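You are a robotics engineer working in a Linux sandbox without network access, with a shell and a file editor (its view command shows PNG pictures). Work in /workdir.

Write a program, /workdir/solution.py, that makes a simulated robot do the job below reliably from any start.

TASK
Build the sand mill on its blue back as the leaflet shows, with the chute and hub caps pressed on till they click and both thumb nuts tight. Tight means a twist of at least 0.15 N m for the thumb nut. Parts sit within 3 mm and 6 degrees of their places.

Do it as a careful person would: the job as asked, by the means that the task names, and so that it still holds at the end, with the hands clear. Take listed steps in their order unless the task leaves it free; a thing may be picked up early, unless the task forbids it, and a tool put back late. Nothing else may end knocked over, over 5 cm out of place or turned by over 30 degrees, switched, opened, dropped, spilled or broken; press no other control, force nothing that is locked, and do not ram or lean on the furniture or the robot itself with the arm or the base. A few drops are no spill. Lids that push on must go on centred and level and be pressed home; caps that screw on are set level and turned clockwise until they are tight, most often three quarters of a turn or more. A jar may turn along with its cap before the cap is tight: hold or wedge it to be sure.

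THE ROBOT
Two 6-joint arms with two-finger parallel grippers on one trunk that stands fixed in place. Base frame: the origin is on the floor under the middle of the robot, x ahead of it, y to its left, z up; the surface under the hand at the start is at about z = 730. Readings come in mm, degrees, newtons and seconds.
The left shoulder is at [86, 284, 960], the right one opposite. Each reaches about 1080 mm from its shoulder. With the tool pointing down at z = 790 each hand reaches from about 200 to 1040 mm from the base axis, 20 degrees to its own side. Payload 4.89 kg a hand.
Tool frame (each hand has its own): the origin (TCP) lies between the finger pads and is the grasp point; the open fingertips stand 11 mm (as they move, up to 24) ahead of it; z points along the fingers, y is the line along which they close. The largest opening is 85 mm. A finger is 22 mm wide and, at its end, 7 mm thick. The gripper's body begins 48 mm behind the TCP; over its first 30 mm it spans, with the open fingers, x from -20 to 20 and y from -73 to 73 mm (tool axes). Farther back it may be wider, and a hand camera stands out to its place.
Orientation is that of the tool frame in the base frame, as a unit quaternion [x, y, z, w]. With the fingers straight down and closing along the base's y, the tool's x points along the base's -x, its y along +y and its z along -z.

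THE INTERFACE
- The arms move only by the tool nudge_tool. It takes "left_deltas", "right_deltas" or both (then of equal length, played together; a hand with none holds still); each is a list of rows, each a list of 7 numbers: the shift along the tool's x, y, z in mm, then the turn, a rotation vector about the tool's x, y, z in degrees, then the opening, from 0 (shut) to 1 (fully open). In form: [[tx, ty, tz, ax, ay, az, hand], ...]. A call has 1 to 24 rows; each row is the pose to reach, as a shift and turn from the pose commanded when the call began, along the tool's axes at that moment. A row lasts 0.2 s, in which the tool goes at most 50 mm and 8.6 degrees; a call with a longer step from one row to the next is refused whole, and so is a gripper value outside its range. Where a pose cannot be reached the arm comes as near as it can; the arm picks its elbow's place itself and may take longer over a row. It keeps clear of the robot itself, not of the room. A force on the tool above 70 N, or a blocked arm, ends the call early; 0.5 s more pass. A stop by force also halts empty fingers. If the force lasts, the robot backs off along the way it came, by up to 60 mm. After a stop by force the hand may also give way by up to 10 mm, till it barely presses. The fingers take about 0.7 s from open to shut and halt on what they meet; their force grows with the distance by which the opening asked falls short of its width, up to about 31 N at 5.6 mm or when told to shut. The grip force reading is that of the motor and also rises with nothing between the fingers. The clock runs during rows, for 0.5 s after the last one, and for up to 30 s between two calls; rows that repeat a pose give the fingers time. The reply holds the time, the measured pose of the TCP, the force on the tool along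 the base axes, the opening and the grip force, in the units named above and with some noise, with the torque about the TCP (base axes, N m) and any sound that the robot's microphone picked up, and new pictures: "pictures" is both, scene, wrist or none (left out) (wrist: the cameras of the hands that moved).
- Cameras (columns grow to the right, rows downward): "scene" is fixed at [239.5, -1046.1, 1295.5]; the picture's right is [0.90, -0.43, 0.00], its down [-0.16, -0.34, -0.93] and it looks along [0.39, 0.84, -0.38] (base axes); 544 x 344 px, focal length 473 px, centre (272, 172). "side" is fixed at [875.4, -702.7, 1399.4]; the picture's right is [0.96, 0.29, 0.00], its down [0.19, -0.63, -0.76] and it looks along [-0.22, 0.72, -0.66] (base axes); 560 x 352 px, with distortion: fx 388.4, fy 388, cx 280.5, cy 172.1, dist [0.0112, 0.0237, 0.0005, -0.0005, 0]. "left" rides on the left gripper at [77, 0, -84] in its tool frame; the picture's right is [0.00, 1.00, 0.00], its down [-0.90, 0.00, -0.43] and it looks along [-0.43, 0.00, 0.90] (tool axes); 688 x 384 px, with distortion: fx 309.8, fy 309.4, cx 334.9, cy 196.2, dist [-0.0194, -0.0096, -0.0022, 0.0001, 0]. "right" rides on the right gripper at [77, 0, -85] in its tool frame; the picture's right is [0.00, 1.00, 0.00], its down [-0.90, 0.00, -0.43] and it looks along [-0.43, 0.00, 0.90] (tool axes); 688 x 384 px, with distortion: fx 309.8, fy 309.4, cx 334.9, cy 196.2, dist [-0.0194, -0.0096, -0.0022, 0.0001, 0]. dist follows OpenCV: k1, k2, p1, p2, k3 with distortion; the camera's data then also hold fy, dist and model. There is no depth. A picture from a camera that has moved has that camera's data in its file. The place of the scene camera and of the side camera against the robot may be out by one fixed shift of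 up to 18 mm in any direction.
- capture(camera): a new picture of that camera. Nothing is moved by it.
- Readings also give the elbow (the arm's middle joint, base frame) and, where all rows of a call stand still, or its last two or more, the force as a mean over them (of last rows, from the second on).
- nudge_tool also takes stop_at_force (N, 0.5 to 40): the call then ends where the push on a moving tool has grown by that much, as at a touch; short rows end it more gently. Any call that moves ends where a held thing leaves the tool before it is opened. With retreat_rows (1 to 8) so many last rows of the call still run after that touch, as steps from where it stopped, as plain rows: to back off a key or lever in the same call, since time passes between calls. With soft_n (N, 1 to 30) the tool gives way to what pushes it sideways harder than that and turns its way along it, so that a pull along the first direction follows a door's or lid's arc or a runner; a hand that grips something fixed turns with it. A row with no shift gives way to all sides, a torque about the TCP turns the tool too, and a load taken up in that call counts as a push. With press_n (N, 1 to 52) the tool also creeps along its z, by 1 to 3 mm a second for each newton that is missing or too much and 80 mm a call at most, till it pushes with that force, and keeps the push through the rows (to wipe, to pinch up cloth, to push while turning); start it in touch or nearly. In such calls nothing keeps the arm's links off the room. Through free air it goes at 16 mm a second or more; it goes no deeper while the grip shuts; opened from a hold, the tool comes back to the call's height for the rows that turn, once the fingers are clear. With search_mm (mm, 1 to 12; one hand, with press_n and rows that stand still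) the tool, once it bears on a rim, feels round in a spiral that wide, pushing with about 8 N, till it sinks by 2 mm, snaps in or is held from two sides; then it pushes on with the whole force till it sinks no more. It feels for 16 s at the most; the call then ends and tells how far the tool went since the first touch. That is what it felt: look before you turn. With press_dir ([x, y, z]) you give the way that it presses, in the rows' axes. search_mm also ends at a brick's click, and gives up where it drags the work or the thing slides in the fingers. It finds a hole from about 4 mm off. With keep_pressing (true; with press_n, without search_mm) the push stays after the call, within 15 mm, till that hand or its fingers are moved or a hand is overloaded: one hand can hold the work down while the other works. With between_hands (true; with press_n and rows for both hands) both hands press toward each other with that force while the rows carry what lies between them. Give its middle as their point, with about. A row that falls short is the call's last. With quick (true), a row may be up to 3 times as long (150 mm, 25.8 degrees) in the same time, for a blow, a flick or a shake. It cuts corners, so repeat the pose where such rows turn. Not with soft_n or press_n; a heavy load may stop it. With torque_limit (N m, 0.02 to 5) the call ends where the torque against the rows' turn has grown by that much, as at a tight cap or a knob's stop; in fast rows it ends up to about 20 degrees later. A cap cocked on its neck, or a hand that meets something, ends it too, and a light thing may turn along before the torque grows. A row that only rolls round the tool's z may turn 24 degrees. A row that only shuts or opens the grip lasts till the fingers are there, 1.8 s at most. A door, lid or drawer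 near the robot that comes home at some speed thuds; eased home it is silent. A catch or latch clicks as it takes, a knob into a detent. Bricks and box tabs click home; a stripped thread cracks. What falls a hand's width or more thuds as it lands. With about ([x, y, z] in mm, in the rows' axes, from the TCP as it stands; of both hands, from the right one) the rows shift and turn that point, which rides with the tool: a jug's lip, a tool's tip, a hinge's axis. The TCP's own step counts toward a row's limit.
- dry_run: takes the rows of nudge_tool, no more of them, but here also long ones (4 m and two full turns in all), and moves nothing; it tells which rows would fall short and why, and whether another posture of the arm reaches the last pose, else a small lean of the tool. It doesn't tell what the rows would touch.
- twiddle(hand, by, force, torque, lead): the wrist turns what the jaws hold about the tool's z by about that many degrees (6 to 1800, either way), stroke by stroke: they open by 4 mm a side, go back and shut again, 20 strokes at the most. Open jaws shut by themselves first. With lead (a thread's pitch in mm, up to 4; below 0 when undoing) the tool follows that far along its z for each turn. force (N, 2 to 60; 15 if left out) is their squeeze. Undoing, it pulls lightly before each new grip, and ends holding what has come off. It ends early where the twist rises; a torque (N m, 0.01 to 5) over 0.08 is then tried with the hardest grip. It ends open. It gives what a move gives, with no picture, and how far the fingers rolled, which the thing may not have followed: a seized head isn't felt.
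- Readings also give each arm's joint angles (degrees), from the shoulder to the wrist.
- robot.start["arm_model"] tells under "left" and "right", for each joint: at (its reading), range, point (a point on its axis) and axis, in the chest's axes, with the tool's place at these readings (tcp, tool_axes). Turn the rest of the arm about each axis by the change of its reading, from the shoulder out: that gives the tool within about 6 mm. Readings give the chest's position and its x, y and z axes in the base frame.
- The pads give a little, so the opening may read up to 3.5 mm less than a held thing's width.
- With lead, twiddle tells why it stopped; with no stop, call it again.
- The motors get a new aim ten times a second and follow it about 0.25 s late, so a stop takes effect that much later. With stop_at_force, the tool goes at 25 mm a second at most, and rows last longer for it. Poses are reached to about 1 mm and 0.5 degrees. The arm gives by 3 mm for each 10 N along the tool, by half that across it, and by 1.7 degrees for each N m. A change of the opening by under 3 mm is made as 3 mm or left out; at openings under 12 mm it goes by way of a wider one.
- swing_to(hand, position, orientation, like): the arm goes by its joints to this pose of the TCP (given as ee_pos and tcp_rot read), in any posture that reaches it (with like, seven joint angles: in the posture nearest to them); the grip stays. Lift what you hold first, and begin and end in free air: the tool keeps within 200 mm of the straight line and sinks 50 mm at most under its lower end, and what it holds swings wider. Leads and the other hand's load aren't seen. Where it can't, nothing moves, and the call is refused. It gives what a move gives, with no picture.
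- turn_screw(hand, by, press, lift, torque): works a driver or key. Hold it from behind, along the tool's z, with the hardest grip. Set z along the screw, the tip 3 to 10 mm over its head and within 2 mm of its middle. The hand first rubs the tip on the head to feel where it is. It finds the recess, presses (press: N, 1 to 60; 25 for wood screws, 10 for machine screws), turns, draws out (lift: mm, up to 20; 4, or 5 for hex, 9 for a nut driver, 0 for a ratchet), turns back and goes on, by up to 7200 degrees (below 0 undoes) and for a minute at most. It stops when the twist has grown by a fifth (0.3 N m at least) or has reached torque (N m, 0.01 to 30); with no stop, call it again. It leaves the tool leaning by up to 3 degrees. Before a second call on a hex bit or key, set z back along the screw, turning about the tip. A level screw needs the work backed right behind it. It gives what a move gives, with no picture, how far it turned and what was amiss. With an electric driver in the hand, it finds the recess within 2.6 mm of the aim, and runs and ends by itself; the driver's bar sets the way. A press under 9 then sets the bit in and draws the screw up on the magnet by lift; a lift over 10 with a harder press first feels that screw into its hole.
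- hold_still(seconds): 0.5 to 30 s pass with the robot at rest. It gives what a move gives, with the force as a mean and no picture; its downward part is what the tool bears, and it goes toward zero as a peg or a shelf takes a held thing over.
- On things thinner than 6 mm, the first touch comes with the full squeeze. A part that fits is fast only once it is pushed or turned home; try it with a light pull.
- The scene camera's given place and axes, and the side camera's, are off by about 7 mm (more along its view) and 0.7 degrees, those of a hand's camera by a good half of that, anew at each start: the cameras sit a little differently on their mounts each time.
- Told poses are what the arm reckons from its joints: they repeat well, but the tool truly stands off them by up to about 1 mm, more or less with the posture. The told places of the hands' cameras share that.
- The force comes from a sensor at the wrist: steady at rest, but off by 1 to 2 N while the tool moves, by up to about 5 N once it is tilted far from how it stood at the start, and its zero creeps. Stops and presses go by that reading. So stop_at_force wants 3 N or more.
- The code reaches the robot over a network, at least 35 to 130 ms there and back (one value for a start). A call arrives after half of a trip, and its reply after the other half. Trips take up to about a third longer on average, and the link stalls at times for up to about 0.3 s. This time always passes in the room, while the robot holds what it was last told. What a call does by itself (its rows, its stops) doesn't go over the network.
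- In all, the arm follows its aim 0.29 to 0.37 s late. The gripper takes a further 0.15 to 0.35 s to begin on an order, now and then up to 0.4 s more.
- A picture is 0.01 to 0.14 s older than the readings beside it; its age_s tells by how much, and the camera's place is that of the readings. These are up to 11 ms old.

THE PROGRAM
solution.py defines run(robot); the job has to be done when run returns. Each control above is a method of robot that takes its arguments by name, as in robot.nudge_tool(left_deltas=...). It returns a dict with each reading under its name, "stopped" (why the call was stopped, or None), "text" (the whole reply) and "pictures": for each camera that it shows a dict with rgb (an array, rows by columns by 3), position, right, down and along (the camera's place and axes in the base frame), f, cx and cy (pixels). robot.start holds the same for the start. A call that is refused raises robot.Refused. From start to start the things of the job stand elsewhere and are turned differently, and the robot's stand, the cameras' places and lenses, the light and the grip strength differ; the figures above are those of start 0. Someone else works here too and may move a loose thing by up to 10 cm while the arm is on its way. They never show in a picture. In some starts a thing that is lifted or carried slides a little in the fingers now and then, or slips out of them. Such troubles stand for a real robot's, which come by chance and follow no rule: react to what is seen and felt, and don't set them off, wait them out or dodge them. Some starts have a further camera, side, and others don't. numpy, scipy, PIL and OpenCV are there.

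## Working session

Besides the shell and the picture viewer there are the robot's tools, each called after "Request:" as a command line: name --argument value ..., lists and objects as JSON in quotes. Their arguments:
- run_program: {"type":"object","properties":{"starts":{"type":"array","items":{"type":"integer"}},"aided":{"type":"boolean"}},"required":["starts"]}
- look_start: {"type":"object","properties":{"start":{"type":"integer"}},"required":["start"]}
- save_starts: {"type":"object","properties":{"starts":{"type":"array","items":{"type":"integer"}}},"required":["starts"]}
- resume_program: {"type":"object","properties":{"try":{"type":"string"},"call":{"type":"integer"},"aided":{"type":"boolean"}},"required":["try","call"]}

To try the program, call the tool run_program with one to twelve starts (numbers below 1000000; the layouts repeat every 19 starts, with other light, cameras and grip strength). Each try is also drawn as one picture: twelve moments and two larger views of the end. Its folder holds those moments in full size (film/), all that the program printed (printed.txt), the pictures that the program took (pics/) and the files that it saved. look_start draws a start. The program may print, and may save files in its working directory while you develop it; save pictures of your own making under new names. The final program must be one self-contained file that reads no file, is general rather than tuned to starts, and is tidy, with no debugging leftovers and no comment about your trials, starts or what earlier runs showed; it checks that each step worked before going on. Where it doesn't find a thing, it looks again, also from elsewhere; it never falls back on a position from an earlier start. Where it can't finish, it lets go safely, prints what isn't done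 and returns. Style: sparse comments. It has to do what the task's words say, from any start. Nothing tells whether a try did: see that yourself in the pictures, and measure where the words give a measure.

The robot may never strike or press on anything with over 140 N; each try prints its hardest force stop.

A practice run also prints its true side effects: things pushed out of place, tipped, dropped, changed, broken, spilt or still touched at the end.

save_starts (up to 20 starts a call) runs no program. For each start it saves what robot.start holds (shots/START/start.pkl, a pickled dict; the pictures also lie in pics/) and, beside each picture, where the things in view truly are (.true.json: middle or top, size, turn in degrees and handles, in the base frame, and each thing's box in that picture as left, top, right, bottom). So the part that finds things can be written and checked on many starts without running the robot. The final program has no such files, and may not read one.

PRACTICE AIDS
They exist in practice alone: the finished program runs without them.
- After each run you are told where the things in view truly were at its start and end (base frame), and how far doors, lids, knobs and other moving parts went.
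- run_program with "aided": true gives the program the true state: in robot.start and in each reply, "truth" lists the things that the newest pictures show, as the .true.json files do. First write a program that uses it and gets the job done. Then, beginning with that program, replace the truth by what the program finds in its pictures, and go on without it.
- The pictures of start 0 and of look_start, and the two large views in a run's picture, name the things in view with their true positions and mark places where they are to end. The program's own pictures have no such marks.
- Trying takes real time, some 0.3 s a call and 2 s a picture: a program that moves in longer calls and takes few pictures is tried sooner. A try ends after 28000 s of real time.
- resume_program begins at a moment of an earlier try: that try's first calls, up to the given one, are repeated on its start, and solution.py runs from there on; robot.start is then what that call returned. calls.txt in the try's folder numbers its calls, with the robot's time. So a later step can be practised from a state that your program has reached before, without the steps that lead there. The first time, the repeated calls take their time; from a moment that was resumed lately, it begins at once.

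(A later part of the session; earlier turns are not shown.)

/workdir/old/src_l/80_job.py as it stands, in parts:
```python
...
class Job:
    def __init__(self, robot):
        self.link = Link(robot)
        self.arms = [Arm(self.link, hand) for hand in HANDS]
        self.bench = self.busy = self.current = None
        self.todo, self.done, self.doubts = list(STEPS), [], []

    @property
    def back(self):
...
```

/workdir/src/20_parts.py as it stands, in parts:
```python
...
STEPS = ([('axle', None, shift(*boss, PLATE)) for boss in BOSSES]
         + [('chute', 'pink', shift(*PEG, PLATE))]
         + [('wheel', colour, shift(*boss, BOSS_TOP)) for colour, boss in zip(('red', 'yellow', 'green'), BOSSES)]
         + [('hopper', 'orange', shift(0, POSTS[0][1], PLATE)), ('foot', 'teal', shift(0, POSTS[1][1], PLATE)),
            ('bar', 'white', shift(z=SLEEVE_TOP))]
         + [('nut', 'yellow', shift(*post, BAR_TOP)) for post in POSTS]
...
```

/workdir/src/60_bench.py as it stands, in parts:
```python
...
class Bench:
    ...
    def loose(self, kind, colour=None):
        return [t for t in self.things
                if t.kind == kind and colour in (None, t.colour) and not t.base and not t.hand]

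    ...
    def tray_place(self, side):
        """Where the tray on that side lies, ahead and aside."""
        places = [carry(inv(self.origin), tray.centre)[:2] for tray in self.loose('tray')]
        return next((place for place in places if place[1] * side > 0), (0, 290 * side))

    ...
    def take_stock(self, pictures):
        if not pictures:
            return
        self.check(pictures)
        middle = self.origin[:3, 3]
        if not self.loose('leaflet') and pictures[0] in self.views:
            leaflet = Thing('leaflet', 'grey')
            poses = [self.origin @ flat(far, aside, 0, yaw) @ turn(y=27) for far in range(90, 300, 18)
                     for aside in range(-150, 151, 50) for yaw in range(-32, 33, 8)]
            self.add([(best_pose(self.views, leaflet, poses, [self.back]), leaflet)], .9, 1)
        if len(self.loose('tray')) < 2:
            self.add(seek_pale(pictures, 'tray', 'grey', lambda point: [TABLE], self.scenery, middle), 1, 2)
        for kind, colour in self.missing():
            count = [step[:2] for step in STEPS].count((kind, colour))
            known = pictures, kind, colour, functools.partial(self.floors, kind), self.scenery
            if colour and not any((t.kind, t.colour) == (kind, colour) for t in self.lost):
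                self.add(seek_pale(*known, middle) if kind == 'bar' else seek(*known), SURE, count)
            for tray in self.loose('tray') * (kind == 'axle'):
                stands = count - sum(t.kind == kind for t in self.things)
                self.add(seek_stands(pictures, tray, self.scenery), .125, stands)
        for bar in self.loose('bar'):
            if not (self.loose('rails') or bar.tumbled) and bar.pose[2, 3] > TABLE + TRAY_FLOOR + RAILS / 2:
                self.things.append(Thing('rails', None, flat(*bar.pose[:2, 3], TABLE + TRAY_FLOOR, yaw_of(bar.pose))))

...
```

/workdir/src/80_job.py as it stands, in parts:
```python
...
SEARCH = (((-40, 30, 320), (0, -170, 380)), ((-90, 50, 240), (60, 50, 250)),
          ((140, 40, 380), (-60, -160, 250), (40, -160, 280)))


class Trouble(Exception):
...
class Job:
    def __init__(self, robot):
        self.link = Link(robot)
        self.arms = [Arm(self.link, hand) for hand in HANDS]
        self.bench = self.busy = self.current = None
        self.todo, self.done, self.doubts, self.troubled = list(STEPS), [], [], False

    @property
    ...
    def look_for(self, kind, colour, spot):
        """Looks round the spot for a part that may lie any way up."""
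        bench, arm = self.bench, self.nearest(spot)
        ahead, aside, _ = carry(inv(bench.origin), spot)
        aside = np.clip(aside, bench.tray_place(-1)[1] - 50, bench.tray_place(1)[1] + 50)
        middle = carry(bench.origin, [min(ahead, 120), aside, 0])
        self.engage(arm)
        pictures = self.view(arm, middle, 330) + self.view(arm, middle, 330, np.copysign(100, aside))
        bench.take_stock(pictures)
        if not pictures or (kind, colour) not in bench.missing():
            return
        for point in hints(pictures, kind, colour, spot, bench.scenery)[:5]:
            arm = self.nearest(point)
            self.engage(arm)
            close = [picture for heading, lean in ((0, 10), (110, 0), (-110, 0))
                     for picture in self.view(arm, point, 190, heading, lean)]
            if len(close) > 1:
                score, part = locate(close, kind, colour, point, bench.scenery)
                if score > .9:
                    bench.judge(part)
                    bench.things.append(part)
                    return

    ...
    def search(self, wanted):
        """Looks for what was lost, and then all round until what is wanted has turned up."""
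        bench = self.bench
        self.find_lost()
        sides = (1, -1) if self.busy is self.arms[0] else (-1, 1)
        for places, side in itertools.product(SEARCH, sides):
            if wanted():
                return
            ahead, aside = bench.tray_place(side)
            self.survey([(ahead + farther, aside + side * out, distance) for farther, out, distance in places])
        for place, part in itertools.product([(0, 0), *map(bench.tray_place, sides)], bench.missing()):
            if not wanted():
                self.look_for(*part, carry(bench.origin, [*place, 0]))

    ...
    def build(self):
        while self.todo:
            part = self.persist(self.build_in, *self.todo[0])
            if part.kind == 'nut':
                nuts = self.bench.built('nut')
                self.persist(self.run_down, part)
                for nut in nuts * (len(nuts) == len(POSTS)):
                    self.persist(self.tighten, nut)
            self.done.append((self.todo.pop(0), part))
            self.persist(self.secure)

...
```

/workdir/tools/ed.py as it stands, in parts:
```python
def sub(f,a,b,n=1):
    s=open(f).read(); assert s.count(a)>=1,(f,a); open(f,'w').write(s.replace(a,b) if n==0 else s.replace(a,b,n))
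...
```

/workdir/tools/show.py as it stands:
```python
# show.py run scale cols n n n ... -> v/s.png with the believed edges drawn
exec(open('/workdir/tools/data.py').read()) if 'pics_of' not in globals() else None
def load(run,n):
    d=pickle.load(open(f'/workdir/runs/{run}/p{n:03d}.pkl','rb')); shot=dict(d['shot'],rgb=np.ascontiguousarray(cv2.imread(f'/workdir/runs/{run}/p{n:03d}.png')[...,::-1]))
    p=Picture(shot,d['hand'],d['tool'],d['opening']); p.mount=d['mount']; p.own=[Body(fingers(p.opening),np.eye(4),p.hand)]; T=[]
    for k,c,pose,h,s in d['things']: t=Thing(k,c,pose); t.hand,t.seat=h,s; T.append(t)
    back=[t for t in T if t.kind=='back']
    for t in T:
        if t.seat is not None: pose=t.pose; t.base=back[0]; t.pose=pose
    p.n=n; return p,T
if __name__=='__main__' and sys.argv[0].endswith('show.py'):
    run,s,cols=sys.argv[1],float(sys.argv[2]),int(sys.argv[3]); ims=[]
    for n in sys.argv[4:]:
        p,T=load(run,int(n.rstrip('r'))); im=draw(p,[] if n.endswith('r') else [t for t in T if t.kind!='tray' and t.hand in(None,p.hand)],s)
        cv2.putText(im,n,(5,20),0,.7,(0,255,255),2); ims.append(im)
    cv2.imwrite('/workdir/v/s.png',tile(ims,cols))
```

```bash
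cd /workdir; grep -n "^def " src/35_find.py; sed -n '/^def locate_axle/,$p' src/35_find.py; python tools/show.py 038_start305 1 2 32 35 33 34 2>&1 | tail -1
```

```text
10:def silhouette(picture, bodies, solids=slice(None)):
20:def colour_masks(picture):
42:def colours(picture, colour):
54:def overlap(picture, thing):
76:def likeness(pictures, thing, strict=False):
82:def climb(pictures, thing, ways, rounds=3):
99:def slides(thing):
108:def level(thing, spread=3., rise=0., tilt=0.):
114:def around(pose, *steps):
118:def patches(picture, colour):
125:def resting(shape, rest, spot, yaw):
131:def merit(thing, colour, edges):
136:def best_pose(pictures, thing, poses, scenery, keep=3):
159:def distinct(found):
165:def in_the_open(spot, picture, scenery):
172:def seek(pictures, kind, colour, floors, scenery, rests=(np.eye(4),)):
195:def edge_field(picture, xy, z):
205:def grid(size):
209:def apart(peaks, most):
218:def outlined(pictures, shape, height, floor, middle, cell=2., size=512):
233:def seek_pale(pictures, kind, colour, floors, scenery, middle):
247:def seek_stands(pictures, tray, scenery):
276:def best_fit(pictures, thing, poses, free, scenery, steps=NEAR):
285:def axle_ends(picture, axle):
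305:def slippage(picture, axle, pads, knocked):
324:def strays(picture, kind, colour, known):
338:def streaks(picture, known):
348:def without(picture, known):
359:def rods(pictures, middle, known, size):
374:def uprights(pictures, middle, known, size):
388:def bar_poses(pictures, spot, known, size):
394:def hints(pictures, kind, colour, spot, known):
409:def attitudes(kind):
416:def coloured_poses(pictures, thing, spot, known):
446:def locate_axle(pictures, spot, known):
463:def locate(pictures, kind, colour, spot, known):
def locate_axle(pictures, spot, known):
    """An axle near the spot that lies on the back, or stands or lies elsewhere; with its score."""
    axle, steel = Thing('axle', None), Thing('axle', 'steel')
    if sum(bool(streaks(picture, known)) for picture in pictures) > 1:
        poses = coloured_poses(pictures, steel, spot, known)
        results = [(likeness(pictures, steel), steel.pose) for steel.pose in poses]
        alike, axle.pose = max(results, key=lambda r: r[0])
        if alike > .55:
            return alike + .5, axle
    votes, point, _ = uprights(pictures, spot, known, 80)[0]
    edges = best_fit(pictures, axle, [shift(*point[:2], TABLE + 3)], level(axle, 1.5, 1.5), known)
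    standing, (lying, point, yaw) = .1 + votes / 2 + edges, rods(pictures, spot, known, 120)[0]
    if lying > standing:
        axle.pose = flat(*point, yaw) @ turn(y=90) @ shift(*-axle.shape.centre)
    return .1 + max(lying, standing), axle


def locate(pictures, kind, colour, spot, known):
    """The part near the spot, in the pose that explains most edges of close views; with its score."""
    if kind == 'axle':
        return locate_axle(pictures, spot, known)
    thing, results = Thing(kind, colour), []
    middle = shift(*thing.shape.centre)
    if kind == 'bar':
        poses = [pose @ middle @ turn(x=tilt) @ inv(middle) for pose in bar_poses(pictures, spot, known, 256)
                 for tilt in (0, -6, 6)]
    else:
        poses = coloured_poses(pictures, thing, spot, known)
    for thing.pose in poses:
        for steps in (WIDE[kind != 'bar':4], NEAR):
            traces = refine(pictures, {thing: freedom([3, 3, 3, 6, 6, 6], middle)}, known, steps)[thing]
        hits = np.concatenate([t.hits() for t in traces] + [np.zeros(0)])
        alike = .5 if kind == 'bar' else likeness(pictures, thing)
        if carry(thing.pose, thing.shape.corners)[:, 2].min() > TABLE - 3:
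            results.append((alike * (hits.sum() - .6 * len(hits)), merit(thing, alike, support(traces)), thing.pose))
    _, score, thing.pose = max(results, key=lambda r: r[0], default=(0, 0, thing.pose))
    return score, thing
```

```bash
cd /workdir; cat tools/ed.py; cat tools/mk.sh; python - <<'E'
exec(open('tools/ed.py').read())
sub('src/60_bench.py', """                stands = count - sum(t.kind == kind for t in self.things)
""", """                stands = count - max(sum(t.kind == kind for t in self.things), len(self.loose('socket')))
""")
sub('src/80_job.py', """          ((140, 40, 380), (-60, -160, 250), (40, -160, 280)))
""", """          ((140, 40, 380), (-60, -160, 250), (40, -160, 280)))
PATIENCE = 12  # the most close searches for one step
""")
sub('src/80_job.py', """        self.todo, self.done, self.doubts, self.troubled = list(STEPS), [], [], False
""", """        self.todo, self.done, self.doubts = list(STEPS), [], []
        self.troubled, self.searches = False, 0
""")
sub('src/80_job.py', """        \"\"\"Looks round the spot for a part that may lie any way up.\"\"\"
        bench, arm""", """        \"\"\"Looks round the spot for a part that may lie any way up.\"\"\"
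        self.searches += 1
        if self.searches > PATIENCE:
            return
        bench, arm""")
sub('src/80_job.py', """            if wanted():
                return
            ahead, aside = bench.tray_place(side)""", """            if wanted() or self.searches > PATIENCE:
                return
            ahead, aside = bench.tray_place(side)""")
sub('src/80_job.py', """        while self.todo:
            part = self.persist""", """        while self.todo:
            self.searches = 0
            part = self.persist""")
E
diff -r old/src_p src; grep -n "socket" src/*.py | cut -c1-170
```

```text
def sub(f,a,b,n=1):
    s=open(f).read(); assert s.count(a)>=1,(f,a); open(f,'w').write(s.replace(a,b) if n==0 else s.replace(a,b,n))
def between(f,a,b,new):
    s=open(f).read(); i=s.index(a); j=s.index(b,i) if b else len(s); open(f,'w').write(s[:i]+new+s[j:])
G,P,F,S,A,B,L,J=['/workdir/src/'+n+'.py' for n in '10_geom 20_parts 30_fit 35_find 50_arm 60_bench 70_plan 80_job'.split()]
#!/bin/bash
# mk.sh extra files... -> solution.py
cd /workdir; cat src/*.py "$@" > solution.py; python3 -m py_compile solution.py
diff -r old/src_p/60_bench.py src/60_bench.py
237c237
<                 stands = count - sum(t.kind == kind for t in self.things)
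---
>                 stands = count - max(sum(t.kind == kind for t in self.things), len(self.loose('socket')))
diff -r old/src_p/80_job.py src/80_job.py
14a15
> PATIENCE = 12  # the most close searches for one step
30c31,32
<         self.todo, self.done, self.doubts, self.troubled = list(STEPS), [], [], False
---
>         self.todo, self.done, self.doubts = list(STEPS), [], []
>         self.troubled, self.searches = False, 0
181a184,186
>         self.searches += 1
>         if self.searches > PATIENCE:
>             return
216c221
<             if wanted():
---
>             if wanted() or self.searches > PATIENCE:
752a758
>             self.searches = 0
src/20_parts.py:50:    'socket': Shape([cylinder(0, 0, 8.8, 0, SOCKET_TOP)]),
src/35_find.py:248:    """The row of the axles' sockets has the colour of its tray and is found by their round edges."""
src/60_bench.py:127:        """Tells a stand apart into its socket and its axle, and returns the axle."""
src/60_bench.py:129:        self.things += [Thing('socket', None, stand.pose), Thing('axle', None, stand.pose)]
src/60_bench.py:189:                for fitting in self.loose('stand') + self.loose('socket') + self.loose('rails'):
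src/60_bench.py:199:            socket, axle = (trace.hits()[among].sum() / max(among.sum(), 12) for among in (~upper, upper))
src/60_bench.py:200:            if socket > .6 and axle < .3:
src/60_bench.py:201:                self.things.append(Thing('socket', None, part.pose))
src/60_bench.py:202:            return socket + axle > 1.1 and axle >= .3
src/60_bench.py:237:                stands = count - max(sum(t.kind == kind for t in self.things), len(self.loose('socket')))
src/80_job.py:72:            for socket in self.bench.loose('socket') * (part.kind == 'axle'):
src/80_job.py:73:                if norm(socket.pose[:2, 3] - part.pose[:2, 3]) < 10:
src/80_job.py:74:                    self.bench.forget(socket)
src/80_job.py:75:                    self.bench.things.append(Thing('stand', None, socket.pose))
```

```bash
cd /workdir; cp -r src old/src_q; tools/mk.sh; awk 'length>120' solution.py | wc -l; wc -l solution.py; python -m pyflakes solution.py 2>&1 | head; grep -n -i -E "truth|open\(|pickle|DEV|debug|imwrite|\.save" solution.py
```

```text
0
2620 solution.py
python3.13: No module named pyflakes
782:def in_the_open(spot, picture, scenery):
797:        if seen_before or not in_the_open(spot, picture, scenery):
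806:        if score > .5 and in_the_open(thing.centre, picture, scenery) and picture.inside(picture.pixels(thing.centre)):
859:            if in_the_open(thing.centre, picture, scenery):
```

Request:
run_program --starts '[3000,3001,3002,3003,3004,3005,3006,3007,3008,3009,3010,3011]'

```text
start 3000: the program ran to its end; ended at 1264 s after 652 calls; force stops 0; side effects: none; picture: runs/039_start3000/film.png
truly, at the start (base frame, mm): sand mill back middle [862.0, 86.0, 762.0], turned 84.0 degrees; cross bar middle [864.0, -103.0, 748.0], turned -88.0 degrees; steel axle middle [773.0, 491.0, 760.0], turned -90.0 degrees; red paddle wheel middle [943.0, 341.0, 749.0], turned -90.0 degrees; steel axle middle [773.0, 441.0, 760.0], turned -90.0 degrees; yellow paddle wheel middle [972.0, 503.0, 749.0], turned -133.0 degrees; steel axle middle [773.0, 391.0, 760.0], turned -90.0 degrees; green paddle wheel middle [857.0, 467.0, 749.0], turned -53.0 degrees; sand hopper middle [955.0, -197.0, 754.0], turned 6.0 degrees; mill foot middle [878.0, -222.0, 754.0], turned -88.0 degrees; hub cap middle [813.0, 389.0, 740.0], turned -1.0 degrees; hub cap middle [823.0, 240.0, 736.0], turned 22.0 degrees; hub cap middle [821.0, 311.0, 740.0], turned -173.0 degrees; sand chute middle [815.0, -261.0, 751.0], turned -88.0 degrees; thumb nut middle [813.0, -177.0, 741.0], turned 39.0 degrees; thumb nut middle [770.0, -251.0, 741.0], turned -88.0 degrees
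truly, at the end (base frame, mm): sand mill back middle [753.0, 110.0, 762.0], turned 2.0 degrees; cross bar middle [744.0, 101.0, 782.0], turned 2.0 degrees; steel axle middle [768.0, 45.0, 761.0], turned -117.0 degrees; red paddle wheel middle [764.0, 149.0, 758.0], turned -95.0 degrees; steel axle middle [764.0, 149.0, 761.0], turned -35.0 degrees; yellow paddle wheel middle [740.0, 96.0, 758.0], turned 122.0 degrees; steel axle middle [740.0, 96.0, 761.0], turned -118.0 degrees; green paddle wheel middle [768.0, 45.0, 758.0], turned -58.0 degrees; sand hopper middle [750.0, 207.0, 755.0], turned 2.0 degrees; mill foot middle [757.0, 1.0, 755.0], turned 2.0 degrees; hub cap middle [764.0, 149.0, 788.0], turned -22.0 degrees; hub cap middle [739.0, 96.0, 788.0], turned -2.0 degrees; hub cap middle [767.0, 45.0, 788.0], turned -111.0 degrees; sand chute middle [719.0, 145.0, 752.0], turned 1.0 degrees; thumb nut middle [726.0, 3.0, 789.0], turned -18.0 degrees; thumb nut middle [719.0, 197.0, 789.0], turned 176.0 degrees
Trying again: the axle slipped out of the hand.

start 3001: the program ran to its end; ended at 1012 s after 549 calls; force stops 0; side effects: none; picture: runs/039_start3001/film.png
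truly, at the start (base frame, mm): sand mill back middle [799.0, 45.0, 762.0], turned -58.0 degrees; cross bar middle [818.0, -192.0, 748.0], turned -90.0 degrees; steel axle middle [730.0, 392.0, 760.0], turned -88.0 degrees; red paddle wheel middle [941.0, 244.0, 749.0], turned -13.0 degrees; steel axle middle [732.0, 342.0, 760.0], turned -88.0 degrees; yellow paddle wheel middle [895.0, 385.0, 749.0], turned -106.0 degrees; steel axle middle [734.0, 292.0, 760.0], turned -88.0 degrees; green paddle wheel middle [816.0, 316.0, 749.0], turned 33.0 degrees; sand hopper middle [899.0, -314.0, 754.0], turned -90.0 degrees; mill foot middle [828.0, -310.0, 754.0], turned -90.0 degrees; hub cap middle [725.0, 430.0, 740.0], turned -36.0 degrees; hub cap middle [748.0, 261.0, 740.0], turned -60.0 degrees; hub cap middle [766.0, 212.0, 740.0], turned 58.0 degrees; sand chute middle [765.0, -347.0, 751.0], turned -90.0 degrees; thumb nut middle [720.0, -276.0, 741.0], turned -90.0 degrees; thumb nut middle [720.0, -336.0, 741.0], turned -90.0 degrees
truly, at the end (base frame, mm): sand mill back middle [737.0, 16.0, 762.0], turned -8.0 degrees; cross bar middle [727.0, 8.0, 782.0], turned -8.0 degrees; steel axle middle [740.0, -51.0, 761.0], turned -128.0 degrees; red paddle wheel middle [755.0, 53.0, 758.0], turned -38.0 degrees; steel axle middle [721.0, 4.0, 761.0], turned -113.0 degrees; yellow paddle wheel middle [721.0, 4.0, 758.0], turned 172.0 degrees; steel axle middle [755.0, 52.0, 761.0], turned -98.0 degrees; green paddle wheel middle [740.0, -51.0, 758.0], turned -8.0 degrees; sand hopper middle [751.0, 112.0, 755.0], turned -8.0 degrees; mill foot middle [722.0, -93.0, 755.0], turned -8.0 degrees; hub cap middle [740.0, -51.0, 788.0], turned 14.0 degrees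; hub cap middle [755.0, 52.0, 788.0], turned -59.0 degrees; hub cap middle [722.0, 4.0, 788.0], turned 111.0 degrees; sand chute middle [710.0, 56.0, 752.0], turned -8.0 degrees; thumb nut middle [692.0, -85.0, 789.0], turned -101.0 degrees; thumb nut middle [719.0, 107.0, 789.0], turned -24.0 degrees

start 3002: the program ran to its end; ended at 1051 s after 564 calls; force stops 0; side effects: none; picture: runs/039_start3002/film.png
truly, at the start (base frame, mm): sand mill back middle [760.0, 83.0, 762.0], turned -91.0 degrees; cross bar middle [748.0, -209.0, 748.0], turned -88.0 degrees; steel axle middle [677.0, 389.0, 760.0], turned -90.0 degrees; red paddle wheel middle [866.0, 279.0, 749.0], turned 28.0 degrees; steel axle middle [677.0, 339.0, 760.0], turned -90.0 degrees; yellow paddle wheel middle [850.0, 390.0, 749.0], turned -73.0 degrees; steel axle middle [677.0, 289.0, 760.0], turned -90.0 degrees; green paddle wheel middle [770.0, 302.0, 749.0], turned -159.0 degrees; sand hopper middle [980.0, -258.0, 750.0], turned -105.0 degrees; mill foot middle [764.0, -327.0, 754.0], turned -88.0 degrees; hub cap middle [770.0, 368.0, 740.0], turned 41.0 degrees; hub cap middle [789.0, 214.0, 740.0], turned 76.0 degrees; hub cap middle [689.0, 257.0, 740.0], turned -56.0 degrees; sand chute middle [702.0, -367.0, 751.0], turned -88.0 degrees; thumb nut middle [699.0, -279.0, 741.0], turned -121.0 degrees; thumb nut middle [657.0, -358.0, 741.0], turned -88.0 degrees
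truly, at the end (base frame, mm): sand mill back middle [729.0, -16.0, 762.0], turned -79.0 degrees; cross bar middle [720.0, -8.0, 782.0], turned -78.0 degrees; red paddle wheel middle [769.0, -20.0, 758.0], turned -19.0 degrees; steel axle middle [667.0, -41.0, 761.0], turned -93.0 degrees; yellow paddle wheel middle [713.0, -5.0, 758.0], turned -73.0 degrees; steel axle middle [769.0, -20.0, 761.0], turned -93.0 degrees; green paddle wheel middle [668.0, -41.0, 758.0], turned -154.0 degrees; sand hopper middle [824.0, 4.0, 755.0], turned -78.0 degrees; mill foot middle [622.0, -37.0, 755.0], turned -78.0 degrees; hub cap middle [770.0, -19.0, 788.0], turned 16.0 degrees; hub cap middle [668.0, -40.0, 788.0], turned 104.0 degrees; hub cap middle [714.0, -4.0, 788.0], turned -59.0 degrees; sand chute middle [758.0, 23.0, 752.0], turned -80.0 degrees; thumb nut middle [619.0, -7.0, 789.0], turned -167.0 degrees; thumb nut middle [809.0, 32.0, 789.0], turned -86.0 degrees; hopper tray middle [752.0, -282.0, 737.0], turned -88.0 degrees

start 3003: the program ran to its end; ended at 1040 s after 556 calls; force stops 0; side effects: none; picture: runs/039_start3003/film.png
truly, at the start (base frame, mm): sand mill back middle [732.0, 129.0, 762.0], turned 73.0 degrees; cross bar middle [761.0, -145.0, 748.0], turned -73.0 degrees; steel axle middle [673.0, 441.0, 760.0], turned -90.0 degrees; red paddle wheel middle [843.0, 291.0, 749.0], turned -90.0 degrees; steel axle middle [673.0, 391.0, 760.0], turned -90.0 degrees; yellow paddle wheel middle [846.0, 441.0, 749.0], turned -73.0 degrees; steel axle middle [673.0, 341.0, 760.0], turned -90.0 degrees; green paddle wheel middle [841.0, 365.0, 749.0], turned -179.0 degrees; sand hopper middle [883.0, -204.0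, 754.0], turned 113.0 degrees; mill foot middle [807.0, -255.0, 754.0], turned -73.0 degrees; hub cap middle [766.0, 439.0, 740.0], turned 136.0 degrees; hub cap middle [775.0, 262.0, 740.0], turned -161.0 degrees; hub cap middle [717.0, 291.0, 740.0], turned 81.0 degrees; sand chute middle [757.0, -310.0, 751.0], turned -73.0 degrees; thumb nut middle [756.0, -224.0, 741.0], turned 9.0 degrees; thumb nut middle [711.0, -313.0, 741.0], turned -73.0 degrees
truly, at the end (base frame, mm): sand mill back middle [732.0, 92.0, 762.0], turned 38.0 degrees; cross bar middle [730.0, 79.0, 782.0], turned 38.0 degrees; steel axle middle [730.0, 73.0, 761.0], turned -111.0 degrees; red paddle wheel middle [718.0, 131.0, 758.0], turned -53.0 degrees; steel axle middle [718.0, 130.0, 761.0], turned -110.0 degrees; yellow paddle wheel middle [730.0, 73.0, 758.0], turned -142.0 degrees; steel axle middle [782.0, 48.0, 761.0], turned -110.0 degrees; green paddle wheel middle [782.0, 48.0, 758.0], turned 158.0 degrees; sand hopper middle [673.0, 169.0, 755.0], turned 38.0 degrees; mill foot middle [799.0, 6.0, 755.0], turned 38.0 degrees; hub cap middle [718.0, 129.0, 788.0], turned 113.0 degrees; hub cap middle [782.0, 47.0, 788.0], turned -111.0 degrees; hub cap middle [730.0, 72.0, 788.0], turned 68.0 degrees; sand chute middle [684.0, 101.0, 752.0], turned 37.0 degrees; thumb nut middle [772.0, -10.0, 789.0], turned 43.0 degrees; thumb nut middle [654.0, 143.0, 789.0], turned -124.0 degrees

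start 3004: the program ran to its end; ended at 1039 s after 537 calls; force stops 0; side effects: none; picture: runs/039_start3004/film.png
truly, at the start (base frame, mm): sand mill back middle [741.0, 20.0, 762.0], turned 40.0 degrees; cross bar middle [810.0, -195.0, 748.0], turned -95.0 degrees; steel axle middle [666.0, 395.0, 760.0], turned -86.0 degrees; red paddle wheel middle [847.0, 258.0, 749.0], turned -86.0 degrees; steel axle middle [669.0, 345.0, 760.0], turned -86.0 degrees; yellow paddle wheel middle [860.0, 425.0, 749.0], turned 69.0 degrees; steel axle middle [673.0, 295.0, 760.0], turned -86.0 degrees; green paddle wheel middle [758.0, 366.0, 749.0], turned 168.0 degrees; sand hopper middle [880.0, -324.0, 754.0], turned -95.0 degrees; mill foot middle [810.0, -314.0, 754.0], turned -95.0 degrees; hub cap middle [720.0, 436.0, 740.0], turned -113.0 degrees; hub cap middle [706.0, 277.0, 740.0], turned -139.0 degrees; hub cap middle [683.0, 236.0, 740.0], turned -86.0 degrees; sand chute middle [744.0, -345.0, 751.0], turned -95.0 degrees; thumb nut middle [755.0, -279.0, 741.0], turned -128.0 degrees; thumb nut middle [700.0, -330.0, 741.0], turned -95.0 degrees
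truly, at the end (base frame, mm): sand mill back middle [742.0, 22.0, 762.0], turned 39.0 degrees; cross bar middle [741.0, 9.0, 782.0], turned 39.0 degrees; red paddle wheel middle [728.0, 60.0, 758.0], turned -50.0 degrees; yellow paddle wheel middle [741.0, 2.0, 758.0], turned -21.0 degrees; green paddle wheel middle [793.0, -21.0, 758.0], turned 159.0 degrees; sand hopper middle [682.0, 97.0, 755.0], turned 39.0 degrees; mill foot middle [812.0, -63.0, 755.0], turned 39.0 degrees; hub cap middle [794.0, -22.0, 788.0], turned -60.0 degrees; hub cap middle [741.0, 2.0, 788.0], turned -149.0 degrees; hub cap middle [728.0, 59.0, 788.0], turned -87.0 degrees; sand chute middle [694.0, 29.0, 752.0], turned 39.0 degrees; thumb nut middle [785.0, -80.0, 789.0], turned -89.0 degrees; thumb nut middle [663.0, 71.0, 789.0], turned -138.0 degrees; wheel tray middle [766.0, 327.0, 738.0], turned -86.0 degrees; hopper tray middle [804.0, -267.0, 737.0], turned -95.0 degrees

start 3005: the program ran to its end; ended at 1038 s after 558 calls; force stops 0; side effects: none; picture: runs/039_start3005/film.png
truly, at the start (base frame, mm): sand mill back middle [593.0, 550.0, 762.0], turned 148.0 degrees; cross bar middle [762.0, 333.0, 748.0], turned -39.0 degrees; steel axle middle [270.0, 682.0, 760.0], turned -45.0 degrees; red paddle wheel middle [517.0, 691.0, 749.0], turned -43.0 degrees; steel axle middle [305.0, 646.0, 760.0], turned -45.0 degrees; yellow paddle wheel middle [382.0, 829.0, 749.0], turned 83.0 degrees; steel axle middle [341.0, 611.0, 760.0], turned -45.0 degrees; green paddle wheel middle [456.0, 752.0, 749.0], turned -87.0 degrees; sand hopper middle [902.0, 333.0, 754.0], turned -22.0 degrees; mill foot middle [861.0, 266.0, 754.0], turned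 -39.0 degrees; hub cap middle [397.0, 714.0, 740.0], turned 58.0 degrees; hub cap middle [492.0, 651.0, 740.0], turned 179.0 degrees; hub cap middle [402.0, 554.0, 740.0], turned 81.0 degrees; sand chute middle [850.0, 193.0, 751.0], turned -39.0 degrees; thumb nut middle [615.0, 359.0, 737.0], turned 114.0 degrees; thumb nut middle [813.0, 166.0, 741.0], turned -39.0 degrees
truly, at the end (base frame, mm): sand mill back middle [554.0, 452.0, 762.0], turned 90.0 degrees; cross bar middle [563.0, 443.0, 782.0], turned 90.0 degrees; red paddle wheel middle [517.0, 464.0, 758.0], turned -90.0 degrees; yellow paddle wheel middle [569.0, 438.0, 758.0], turned -30.0 degrees; green paddle wheel middle [620.0, 464.0, 758.0], turned -90.0 degrees; sand hopper middle [458.0, 452.0, 755.0], turned 90.0 degrees; mill foot middle [664.0, 452.0, 755.0], turned 90.0 degrees; hub cap middle [516.0, 464.0, 788.0], turned 20.0 degrees; hub cap middle [568.0, 438.0, 788.0], turned -133.0 degrees; hub cap middle [620.0, 464.0, 788.0], turned 134.0 degrees; sand chute middle [519.0, 420.0, 752.0], turned 90.0 degrees; thumb nut middle [660.0, 421.0, 789.0], turned 53.0 degrees; thumb nut middle [466.0, 421.0, 789.0], turned -45.0 degrees; wheel tray middle [390.0, 696.0, 738.0], turned -45.0 degrees

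start 3006: the program ran to its end; ended at 1156 s after 664 calls; force stops 0; side effects: none; picture: runs/039_start3006/film.png
truly, at the start (base frame, mm): sand mill back middle [823.0, 50.0, 762.0], turned 69.0 degrees; cross bar middle [799.0, -153.0, 748.0], turned -89.0 degrees; steel axle middle [723.0, 441.0, 760.0], turned -90.0 degrees; red paddle wheel middle [985.0, 422.0, 745.0], turned 80.0 degrees; steel axle middle [723.0, 391.0, 760.0], turned -90.0 degrees; yellow paddle wheel middle [896.0, 441.0, 749.0], turned -73.0 degrees; steel axle middle [723.0, 341.0, 760.0], turned -90.0 degrees; green paddle wheel middle [861.0, 339.0, 749.0], turned -90.0 degrees; sand hopper middle [882.0, -274.0, 754.0], turned -89.0 degrees; mill foot middle [812.0, -271.0, 754.0], turned -89.0 degrees; hub cap middle [881.0, 508.0, 736.0], turned 56.0 degrees; hub cap middle [783.0, 220.0, 736.0], turned 68.0 degrees; hub cap middle [739.0, 309.0, 740.0], turned -69.0 degrees; sand chute middle [748.0, -309.0, 751.0], turned -89.0 degrees; thumb nut middle [767.0, -218.0, 741.0], turned 89.0 degrees; thumb nut middle [703.0, -299.0, 741.0], turned -89.0 degrees
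truly, at the end (base frame, mm): sand mill back middle [764.0, 79.0, 762.0], turned 41.0 degrees; cross bar middle [761.0, 66.0, 782.0], turned 41.0 degrees; red paddle wheel middle [748.0, 116.0, 758.0], turned 101.0 degrees; yellow paddle wheel middle [763.0, 60.0, 758.0], turned -139.0 degrees; green paddle wheel middle [816.0, 38.0, 758.0], turned -139.0 degrees; sand hopper middle [699.0, 152.0, 755.0], turned 41.0 degrees; mill foot middle [836.0, -3.0, 755.0], turned 41.0 degrees; hub cap middle [815.0, 38.0, 788.0], turned -60.0 degrees; hub cap middle [761.0, 59.0, 788.0], turned 125.0 degrees; hub cap middle [747.0, 116.0, 788.0], turned -65.0 degrees; sand chute middle [715.0, 84.0, 752.0], turned 41.0 degrees; thumb nut middle [810.0, -21.0, 789.0], turned 127.0 degrees; thumb nut middle [682.0, 125.0, 789.0], turned -137.0 degrees; wheel tray middle [818.0, 366.0, 738.0], turned -90.0 degrees; hopper tray middle [800.0, -225.0, 737.0], turned -89.0 degrees

start 3007: the program ran to its end; ended at 1047 s after 561 calls; force stops 0; side effects: none; picture: runs/039_start3007/film.png
truly, at the start (base frame, mm): sand mill back middle [787.0, 55.0, 762.0], turned 120.0 degrees; cross bar middle [764.0, -205.0, 748.0], turned -94.0 degrees; steel axle middle [668.0, 391.0, 760.0], turned -90.0 degrees; red paddle wheel middle [874.0, 221.0, 749.0], turned -62.0 degrees; steel axle middle [668.0, 341.0, 760.0], turned -90.0 degrees; yellow paddle wheel middle [859.0, 326.0, 749.0], turned 146.0 degrees; steel axle middle [668.0, 291.0, 760.0], turned -90.0 degrees; green paddle wheel middle [756.0, 330.0, 749.0], turned -171.0 degrees; sand hopper middle [834.0, -314.0, 754.0], turned 12.0 degrees; mill foot middle [766.0, -324.0, 754.0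], turned -94.0 degrees; hub cap middle [789.0, 412.0, 740.0], turned -146.0 degrees; hub cap middle [760.0, 212.0, 740.0], turned -57.0 degrees; hub cap middle [699.0, 242.0, 740.0], turned -126.0 degrees; sand chute middle [700.0, -357.0, 751.0], turned -94.0 degrees; thumb nut middle [671.0, -262.0, 741.0], turned -173.0 degrees; thumb nut middle [656.0, -343.0, 741.0], turned -94.0 degrees
truly, at the end (base frame, mm): sand mill back middle [724.0, -34.0, 762.0], turned 95.0 degrees; cross bar middle [733.0, -43.0, 782.0], turned 95.0 degrees; steel axle middle [739.0, -47.0, 761.0], turned -140.0 degrees; red paddle wheel middle [685.0, -25.0, 758.0], turned -85.0 degrees; yellow paddle wheel middle [739.0, -47.0, 758.0], turned 110.0 degrees; steel axle middle [685.0, -25.0, 761.0], turned -115.0 degrees; green paddle wheel middle [788.0, -17.0, 758.0], turned -160.0 degrees; sand hopper middle [627.0, -42.0, 755.0], turned 94.0 degrees; mill foot middle [832.0, -25.0, 755.0], turned 94.0 degrees; hub cap middle [738.0, -47.0, 788.0], turned -115.0 degrees; hub cap middle [788.0, -17.0, 788.0], turned -5.0 degrees; hub cap middle [684.0, -26.0, 788.0], turned -152.0 degrees; sand chute middle [691.0, -70.0, 752.0], turned 95.0 degrees; thumb nut middle [832.0, -57.0, 789.0], turned 109.0 degrees; thumb nut middle [639.0, -72.0, 789.0], turned -108.0 degrees; wheel tray middle [763.0, 316.0, 738.0], turned -90.0 degrees

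start 3008: the program ran to its end; ended at 1029 s after 547 calls; force stops 0; side effects: none; picture: runs/039_start3008/film.png
truly, at the start (base frame, mm): sand mill back middle [769.0, 95.0, 762.0], turned 109.0 degrees; cross bar middle [751.0, -143.0, 748.0], turned -85.0 degrees; steel axle middle [673.0, 441.0, 760.0], turned -90.0 degrees; red paddle wheel middle [1003.0, 478.0, 745.0], turned -88.0 degrees; steel axle middle [673.0, 391.0, 760.0], turned -90.0 degrees; yellow paddle wheel middle [854.0, 466.0, 749.0], turned 133.0 degrees; steel axle middle [673.0, 341.0, 760.0], turned -90.0 degrees; green paddle wheel middle [830.0, 384.0, 749.0], turned -15.0 degrees; sand hopper middle [842.0, -259.0, 754.0], turned -85.0 degrees; mill foot middle [771.0, -260.0, 754.0], turned -85.0 degrees; hub cap middle [649.0, 472.0, 740.0], turned -157.0 degrees; hub cap middle [774.0, 258.0, 740.0], turned -123.0 degrees; hub cap middle [727.0, 332.0, 740.0], turned 44.0 degrees; sand chute middle [711.0, -302.0, 751.0], turned -85.0 degrees; thumb nut middle [674.0, -220.0, 741.0], turned 81.0 degrees; thumb nut middle [665.0, -295.0, 741.0], turned -85.0 degrees
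truly, at the end (base frame, mm): sand mill back middle [720.0, 69.0, 762.0], turned 56.0 degrees; cross bar middle [721.0, 56.0, 782.0], turned 56.0 degrees; red paddle wheel middle [695.0, 101.0, 758.0], turned 176.0 degrees; yellow paddle wheel middle [724.0, 49.0, 758.0], turned 161.0 degrees; green paddle wheel middle [781.0, 43.0, 758.0], turned -64.0 degrees; sand hopper middle [639.0, 124.0, 755.0], turned 56.0 degrees; mill foot middle [811.0, 9.0, 755.0], turned 56.0 degrees; hub cap middle [780.0, 42.0, 788.0], turned -151.0 degrees; hub cap middle [723.0, 50.0, 788.0], turned -57.0 degrees; hub cap middle [694.0, 100.0, 788.0], turned 27.0 degrees; sand chute middle [672.0, 62.0, 752.0], turned 56.0 degrees; thumb nut middle [629.0, 93.0, 789.0], turned 36.0 degrees; thumb nut middle [790.0, -15.0, 789.0], turned -36.0 degrees; wheel tray middle [768.0, 366.0, 738.0], turned -90.0 degrees; hopper tray middle [757.0, -215.0, 737.0], turned -85.0 degrees

start 3009: the program ran to its end; ended at 1058 s after 579 calls; force stops 0; side effects: none; picture: runs/039_start3009/film.png
truly, at the start (base frame, mm): sand mill back middle [907.0, 136.0, 762.0], turned 101.0 degrees; cross bar middle [864.0, -103.0, 748.0], turned -92.0 degrees; steel axle middle [773.0, 491.0, 760.0], turned -90.0 degrees; red paddle wheel middle [1057.0, 454.0, 745.0], turned -116.0 degrees; steel axle middle [773.0, 441.0, 760.0], turned -90.0 degrees; yellow paddle wheel middle [900.0, 506.0, 749.0], turned 99.0 degrees; steel axle middle [773.0, 391.0, 760.0], turned -90.0 degrees; green paddle wheel middle [908.0, 416.0, 749.0], turned -56.0 degrees; sand hopper middle [949.0, -258.0, 754.0], turned 82.0 degrees; mill foot middle [871.0, -222.0, 754.0],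 turned -92.0 degrees; hub cap middle [830.0, 390.0, 740.0], turned 119.0 degrees; hub cap middle [888.0, 339.0, 740.0], turned -90.0 degrees; hub cap middle [782.0, 249.0, 736.0], turned 99.0 degrees; sand chute middle [806.0, -257.0, 751.0], turned -92.0 degrees; thumb nut middle [820.0, 19.0, 737.0], turned 10.0 degrees; thumb nut middle [761.0, -244.0, 741.0], turned -92.0 degrees
truly, at the end (base frame, mm): sand mill back middle [746.0, 101.0, 762.0], turned 12.0 degrees; cross bar middle [738.0, 91.0, 782.0], turned 12.0 degrees; red paddle wheel middle [750.0, 141.0, 758.0], turned -108.0 degrees; yellow paddle wheel middle [736.0, 85.0, 758.0], turned -48.0 degrees; green paddle wheel middle [771.0, 39.0, 758.0], turned -73.0 degrees; sand hopper middle [726.0, 196.0, 755.0], turned 11.0 degrees; mill foot middle [768.0, -6.0, 755.0], turned 12.0 degrees; hub cap middle [735.0, 85.0, 788.0], turned 92.0 degrees; hub cap middle [749.0, 141.0, 788.0], turned -103.0 degrees; hub cap middle [771.0, 40.0, 788.0], turned 23.0 degrees; sand chute middle [707.0, 129.0, 752.0], turned 11.0 degrees; thumb nut middle [698.0, 181.0, 789.0], turned -25.0 degrees; thumb nut middle [737.0, -9.0, 789.0], turned -92.0 degrees

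start 3010: the program ran to its end; ended at 1030 s after 557 calls; force stops 0; side effects: none; picture: runs/039_start3010/film.png
truly, at the start (base frame, mm): sand mill back middle [900.0, 147.0, 762.0], turned 111.0 degrees; cross bar middle [868.0, -92.0, 748.0], turned -90.0 degrees; steel axle middle [773.0, 491.0, 760.0], turned -90.0 degrees; red paddle wheel middle [970.0, 321.0, 749.0], turned 87.0 degrees; steel axle middle [773.0, 441.0, 760.0], turned -90.0 degrees; yellow paddle wheel middle [946.0, 491.0, 749.0], turned -73.0 degrees; steel axle middle [773.0, 391.0, 760.0], turned -90.0 degrees; green paddle wheel middle [840.0, 405.0, 749.0], turned -146.0 degrees; sand hopper middle [949.0, -214.0, 754.0], turned -90.0 degrees; mill foot middle [878.0, -210.0, 754.0], turned -90.0 degrees; hub cap middle [843.0, 486.0, 740.0], turned -90.0 degrees; hub cap middle [912.0, 352.0, 740.0], turned 86.0 degrees; hub cap middle [822.0, 313.0, 740.0], turned -76.0 degrees; sand chute middle [815.0, -248.0, 751.0], turned -90.0 degrees; thumb nut middle [770.0, -176.0, 741.0], turned -90.0 degrees; thumb nut middle [770.0, -236.0, 741.0], turned -90.0 degrees
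truly, at the end (base frame, mm): sand mill back middle [770.0, 110.0, 762.0], turned 13.0 degrees; cross bar middle [763.0, 99.0, 782.0], turned 13.0 degrees; red paddle wheel middle [773.0, 150.0, 758.0], turned 133.0 degrees; steel axle middle [773.0, 150.0, 761.0], turned -121.0 degrees; yellow paddle wheel middle [760.0, 93.0, 758.0], turned -167.0 degrees; green paddle wheel middle [797.0, 49.0, 758.0], turned 155.0 degrees; sand hopper middle [748.0, 204.0, 755.0], turned 13.0 degrees; mill foot middle [796.0, 3.0, 755.0], turned 13.0 degrees; hub cap middle [774.0, 149.0, 788.0], turned -122.0 degrees; hub cap middle [760.0, 93.0, 788.0], turned 70.0 degrees; hub cap middle [797.0, 48.0, 788.0], turned -22.0 degrees; sand chute middle [730.0, 137.0, 752.0], turned 13.0 degrees; thumb nut middle [764.0, 0.0, 789.0], turned -85.0 degrees; thumb nut middle [720.0, 188.0, 789.0], turned -167.0 degrees

start 3011: the program ran to its end; ended at 1070 s after 559 calls; force stops 0; side effects: none; picture: runs/039_start3011/film.png
truly, at the start (base frame, mm): sand mill back middle [749.0, 53.0, 762.0], turned 66.0 degrees; cross bar middle [735.0, -157.0, 748.0], turned -87.0 degrees; steel axle middle [673.0, 441.0, 760.0], turned -90.0 degrees; red paddle wheel middle [859.0, 287.0, 749.0], turned 93.0 degrees; steel axle middle [673.0, 391.0, 760.0], turned -90.0 degrees; yellow paddle wheel middle [863.0, 373.0, 749.0], turned 128.0 degrees; steel axle middle [673.0, 341.0, 760.0], turned -90.0 degrees; green paddle wheel middle [768.0, 369.0, 749.0], turned -108.0 degrees; sand hopper middle [830.0, -280.0, 754.0], turned -43.0 degrees; mill foot middle [752.0, -275.0, 754.0], turned -87.0 degrees; hub cap middle [659.0, 482.0, 740.0], turned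 -21.0 degrees; hub cap middle [777.0, 208.0, 736.0], turned -122.0 degrees; hub cap middle [682.0, 194.0, 736.0], turned -20.0 degrees; sand chute middle [690.0, -315.0, 751.0], turned -87.0 degrees; thumb nut middle [704.0, -232.0, 741.0], turned 82.0 degrees; thumb nut middle [645.0, -306.0, 741.0], turned -87.0 degrees
truly, at the end (base frame, mm): sand mill back middle [724.0, 41.0, 762.0], turned 66.0 degrees; cross bar middle [728.0, 29.0, 782.0], turned 66.0 degrees; steel axle middle [694.0, 67.0, 761.0], turned -115.0 degrees; red paddle wheel middle [694.0, 67.0, 758.0], turned 66.0 degrees; steel axle middle [731.0, 23.0, 761.0], turned -114.0 degrees; yellow paddle wheel middle [731.0, 22.0, 758.0], turned 111.0 degrees; steel axle middle [789.0, 25.0, 761.0], turned -101.0 degrees; green paddle wheel middle [789.0, 25.0, 758.0], turned -129.0 degrees; sand hopper middle [635.0, 80.0, 755.0], turned 66.0 degrees; mill foot middle [824.0, -4.0, 755.0], turned 66.0 degrees; hub cap middle [789.0, 25.0, 788.0], turned -133.0 degrees; hub cap middle [731.0, 22.0, 788.0], turned -75.0 degrees; hub cap middle [694.0, 67.0, 788.0], turned -29.0 degrees; sand chute middle [678.0, 26.0, 752.0], turned 66.0 degrees; thumb nut middle [808.0, -31.0, 789.0], turned 132.0 degrees; thumb nut middle [631.0, 49.0, 789.0], turned -97.0 degrees
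```

```bash
cd /workdir; cat src/*.py | cmp - solution.py && echo same; ls runs/039_start3000 | head; for s in runs/039_*; do echo $s $(cat $s/printed.txt | head -3); done; head -c 1500 runs/039_start3000/calls.txt; echo; grep -n -E "^(STEPS|POSTS|HUBS|AXLES|BOSSES|SLEEVE_TOP|BAR_TOP|PLATE)" -A4 src/20_parts.py | head -50
```

```text
same
calls.txt
film
film.png
pics
printed.txt
solution.py
runs/039_start3000 Trying again: the axle slipped out of the hand.
runs/039_start3001
runs/039_start3002
runs/039_start3003
runs/039_start3004
runs/039_start3005
runs/039_start3006
runs/039_start3007
runs/039_start3008
runs/039_start3009
runs/039_start3010
runs/039_start3011
1 0.1 s capture
2 0.2 s capture
3 3.3 s nudge_tool
4 6.7 s nudge_tool
5 6.8 s capture
6 7.2 s capture
7 10.3 s nudge_tool
8 10.4 s capture
9 13.8 s nudge_tool
10 13.8 s capture
11 17.2 s nudge_tool
12 17.2 s capture
13 25.3 s nudge_tool
14 25.4 s capture
15 27.3 s nudge_tool
16 27.4 s capture
17 30.9 s nudge_tool
18 34.7 s nudge_tool
19 34.7 s capture
20 35.2 s capture
21 38.3 s nudge_tool
22 38.4 s capture
23 42.0 s nudge_tool
24 42.0 s capture
25 45.6 s nudge_tool
26 45.6 s capture
27 52.5 s nudge_tool
28 52.5 s capture
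29 54.5 s nudge_tool
30 54.5 s capture
31 72.5 s nudge_tool
32 72.6 s capture
33 75.7 s nudge_tool
34 77.4 s nudge_tool
35 77.5 s capture
36 81.5 s nudge_tool
37 83.4 s nudge_tool
38 88.2 s nudge_tool
39 90.5 s nudge_tool
40 92.2 s nudge_tool
41 94.0 s nudge_tool
42 95.3 s nudge_tool
43 95.3 s capture
44 98.9 s nudge_tool
45 99.0 s capture
46 101.4 s nudge_tool
47 103.3 s nudge_tool
48 103.4 s capture
49 106.7 s nudge_tool
50 108.6 s nudge_tool
51 110.2 s nudge_tool
52 111.7 s nudge_tool
53 114.4 s nudge_tool
54 116.1 s nudge_tool
55 117.2 s nudge_tool
56 118.4 s nudge_tool
57 119.5 s nudge_tool
58 122.5 s nudge_tool
59 122.5 s capture
60 127.2 s nudge_tool
61 127.2 s capture
62 130.1 s nudge_tool
63 130.2 s capture
64 133.9 s nudge_tool
65 134.0 s capture
66 154.8 s nudge_tool
67 154.9 s capture
68 159.1 s nudge_tool
69 159.1 s capture
70 163.5 s nudge_tool
71 166.6 s nudge_tool
72 166.7 s capture
73 173.1 s nudge_tool
74 176.2 s nudge_tool
75 179.5 s nudge
4:POSTS = [(-31, 88), (-31, -106)]
5-PINS = [(31, 88), (31, -106)]
6:BOSSES = [(12, 38), (-14, -14), (12, -66)]
7-PEG = (-36, 44)
8:PLATE, BOSS_TOP, PEG_TOP, PIN_TOP, POST_TOP, SLEEVE_TOP, AXLE_TOP = 5, 13, 17, 35, 64, 46, 57
9-BAR_THICK, COLLAR, TRAY_FLOOR, SOCKET_TOP, SOCKET_PITCH, RAILS = 5.3, 11.6, 4, 11.6, 50, 8
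10:BAR_TOP = SLEEVE_TOP + BAR_THICK
11-PITCH = 1.
12-KNOTS = [POSTS[0], *BOSSES, POSTS[1]]
13-
14-
--
76:STEPS = ([('axle', None, shift(*boss, PLATE)) for boss in BOSSES]
77-         + [('chute', 'pink', shift(*PEG, PLATE))]
78-         + [('wheel', colour, shift(*boss, BOSS_TOP)) for colour, boss in zip(('red', 'yellow', 'green'), BOSSES)]
79-         + [('hopper', 'orange', shift(0, POSTS[0][1], PLATE)), ('foot', 'teal', shift(0, POSTS[1][1], PLATE)),
80-            ('bar', 'white', shift(z=SLEEVE_TOP))]
```

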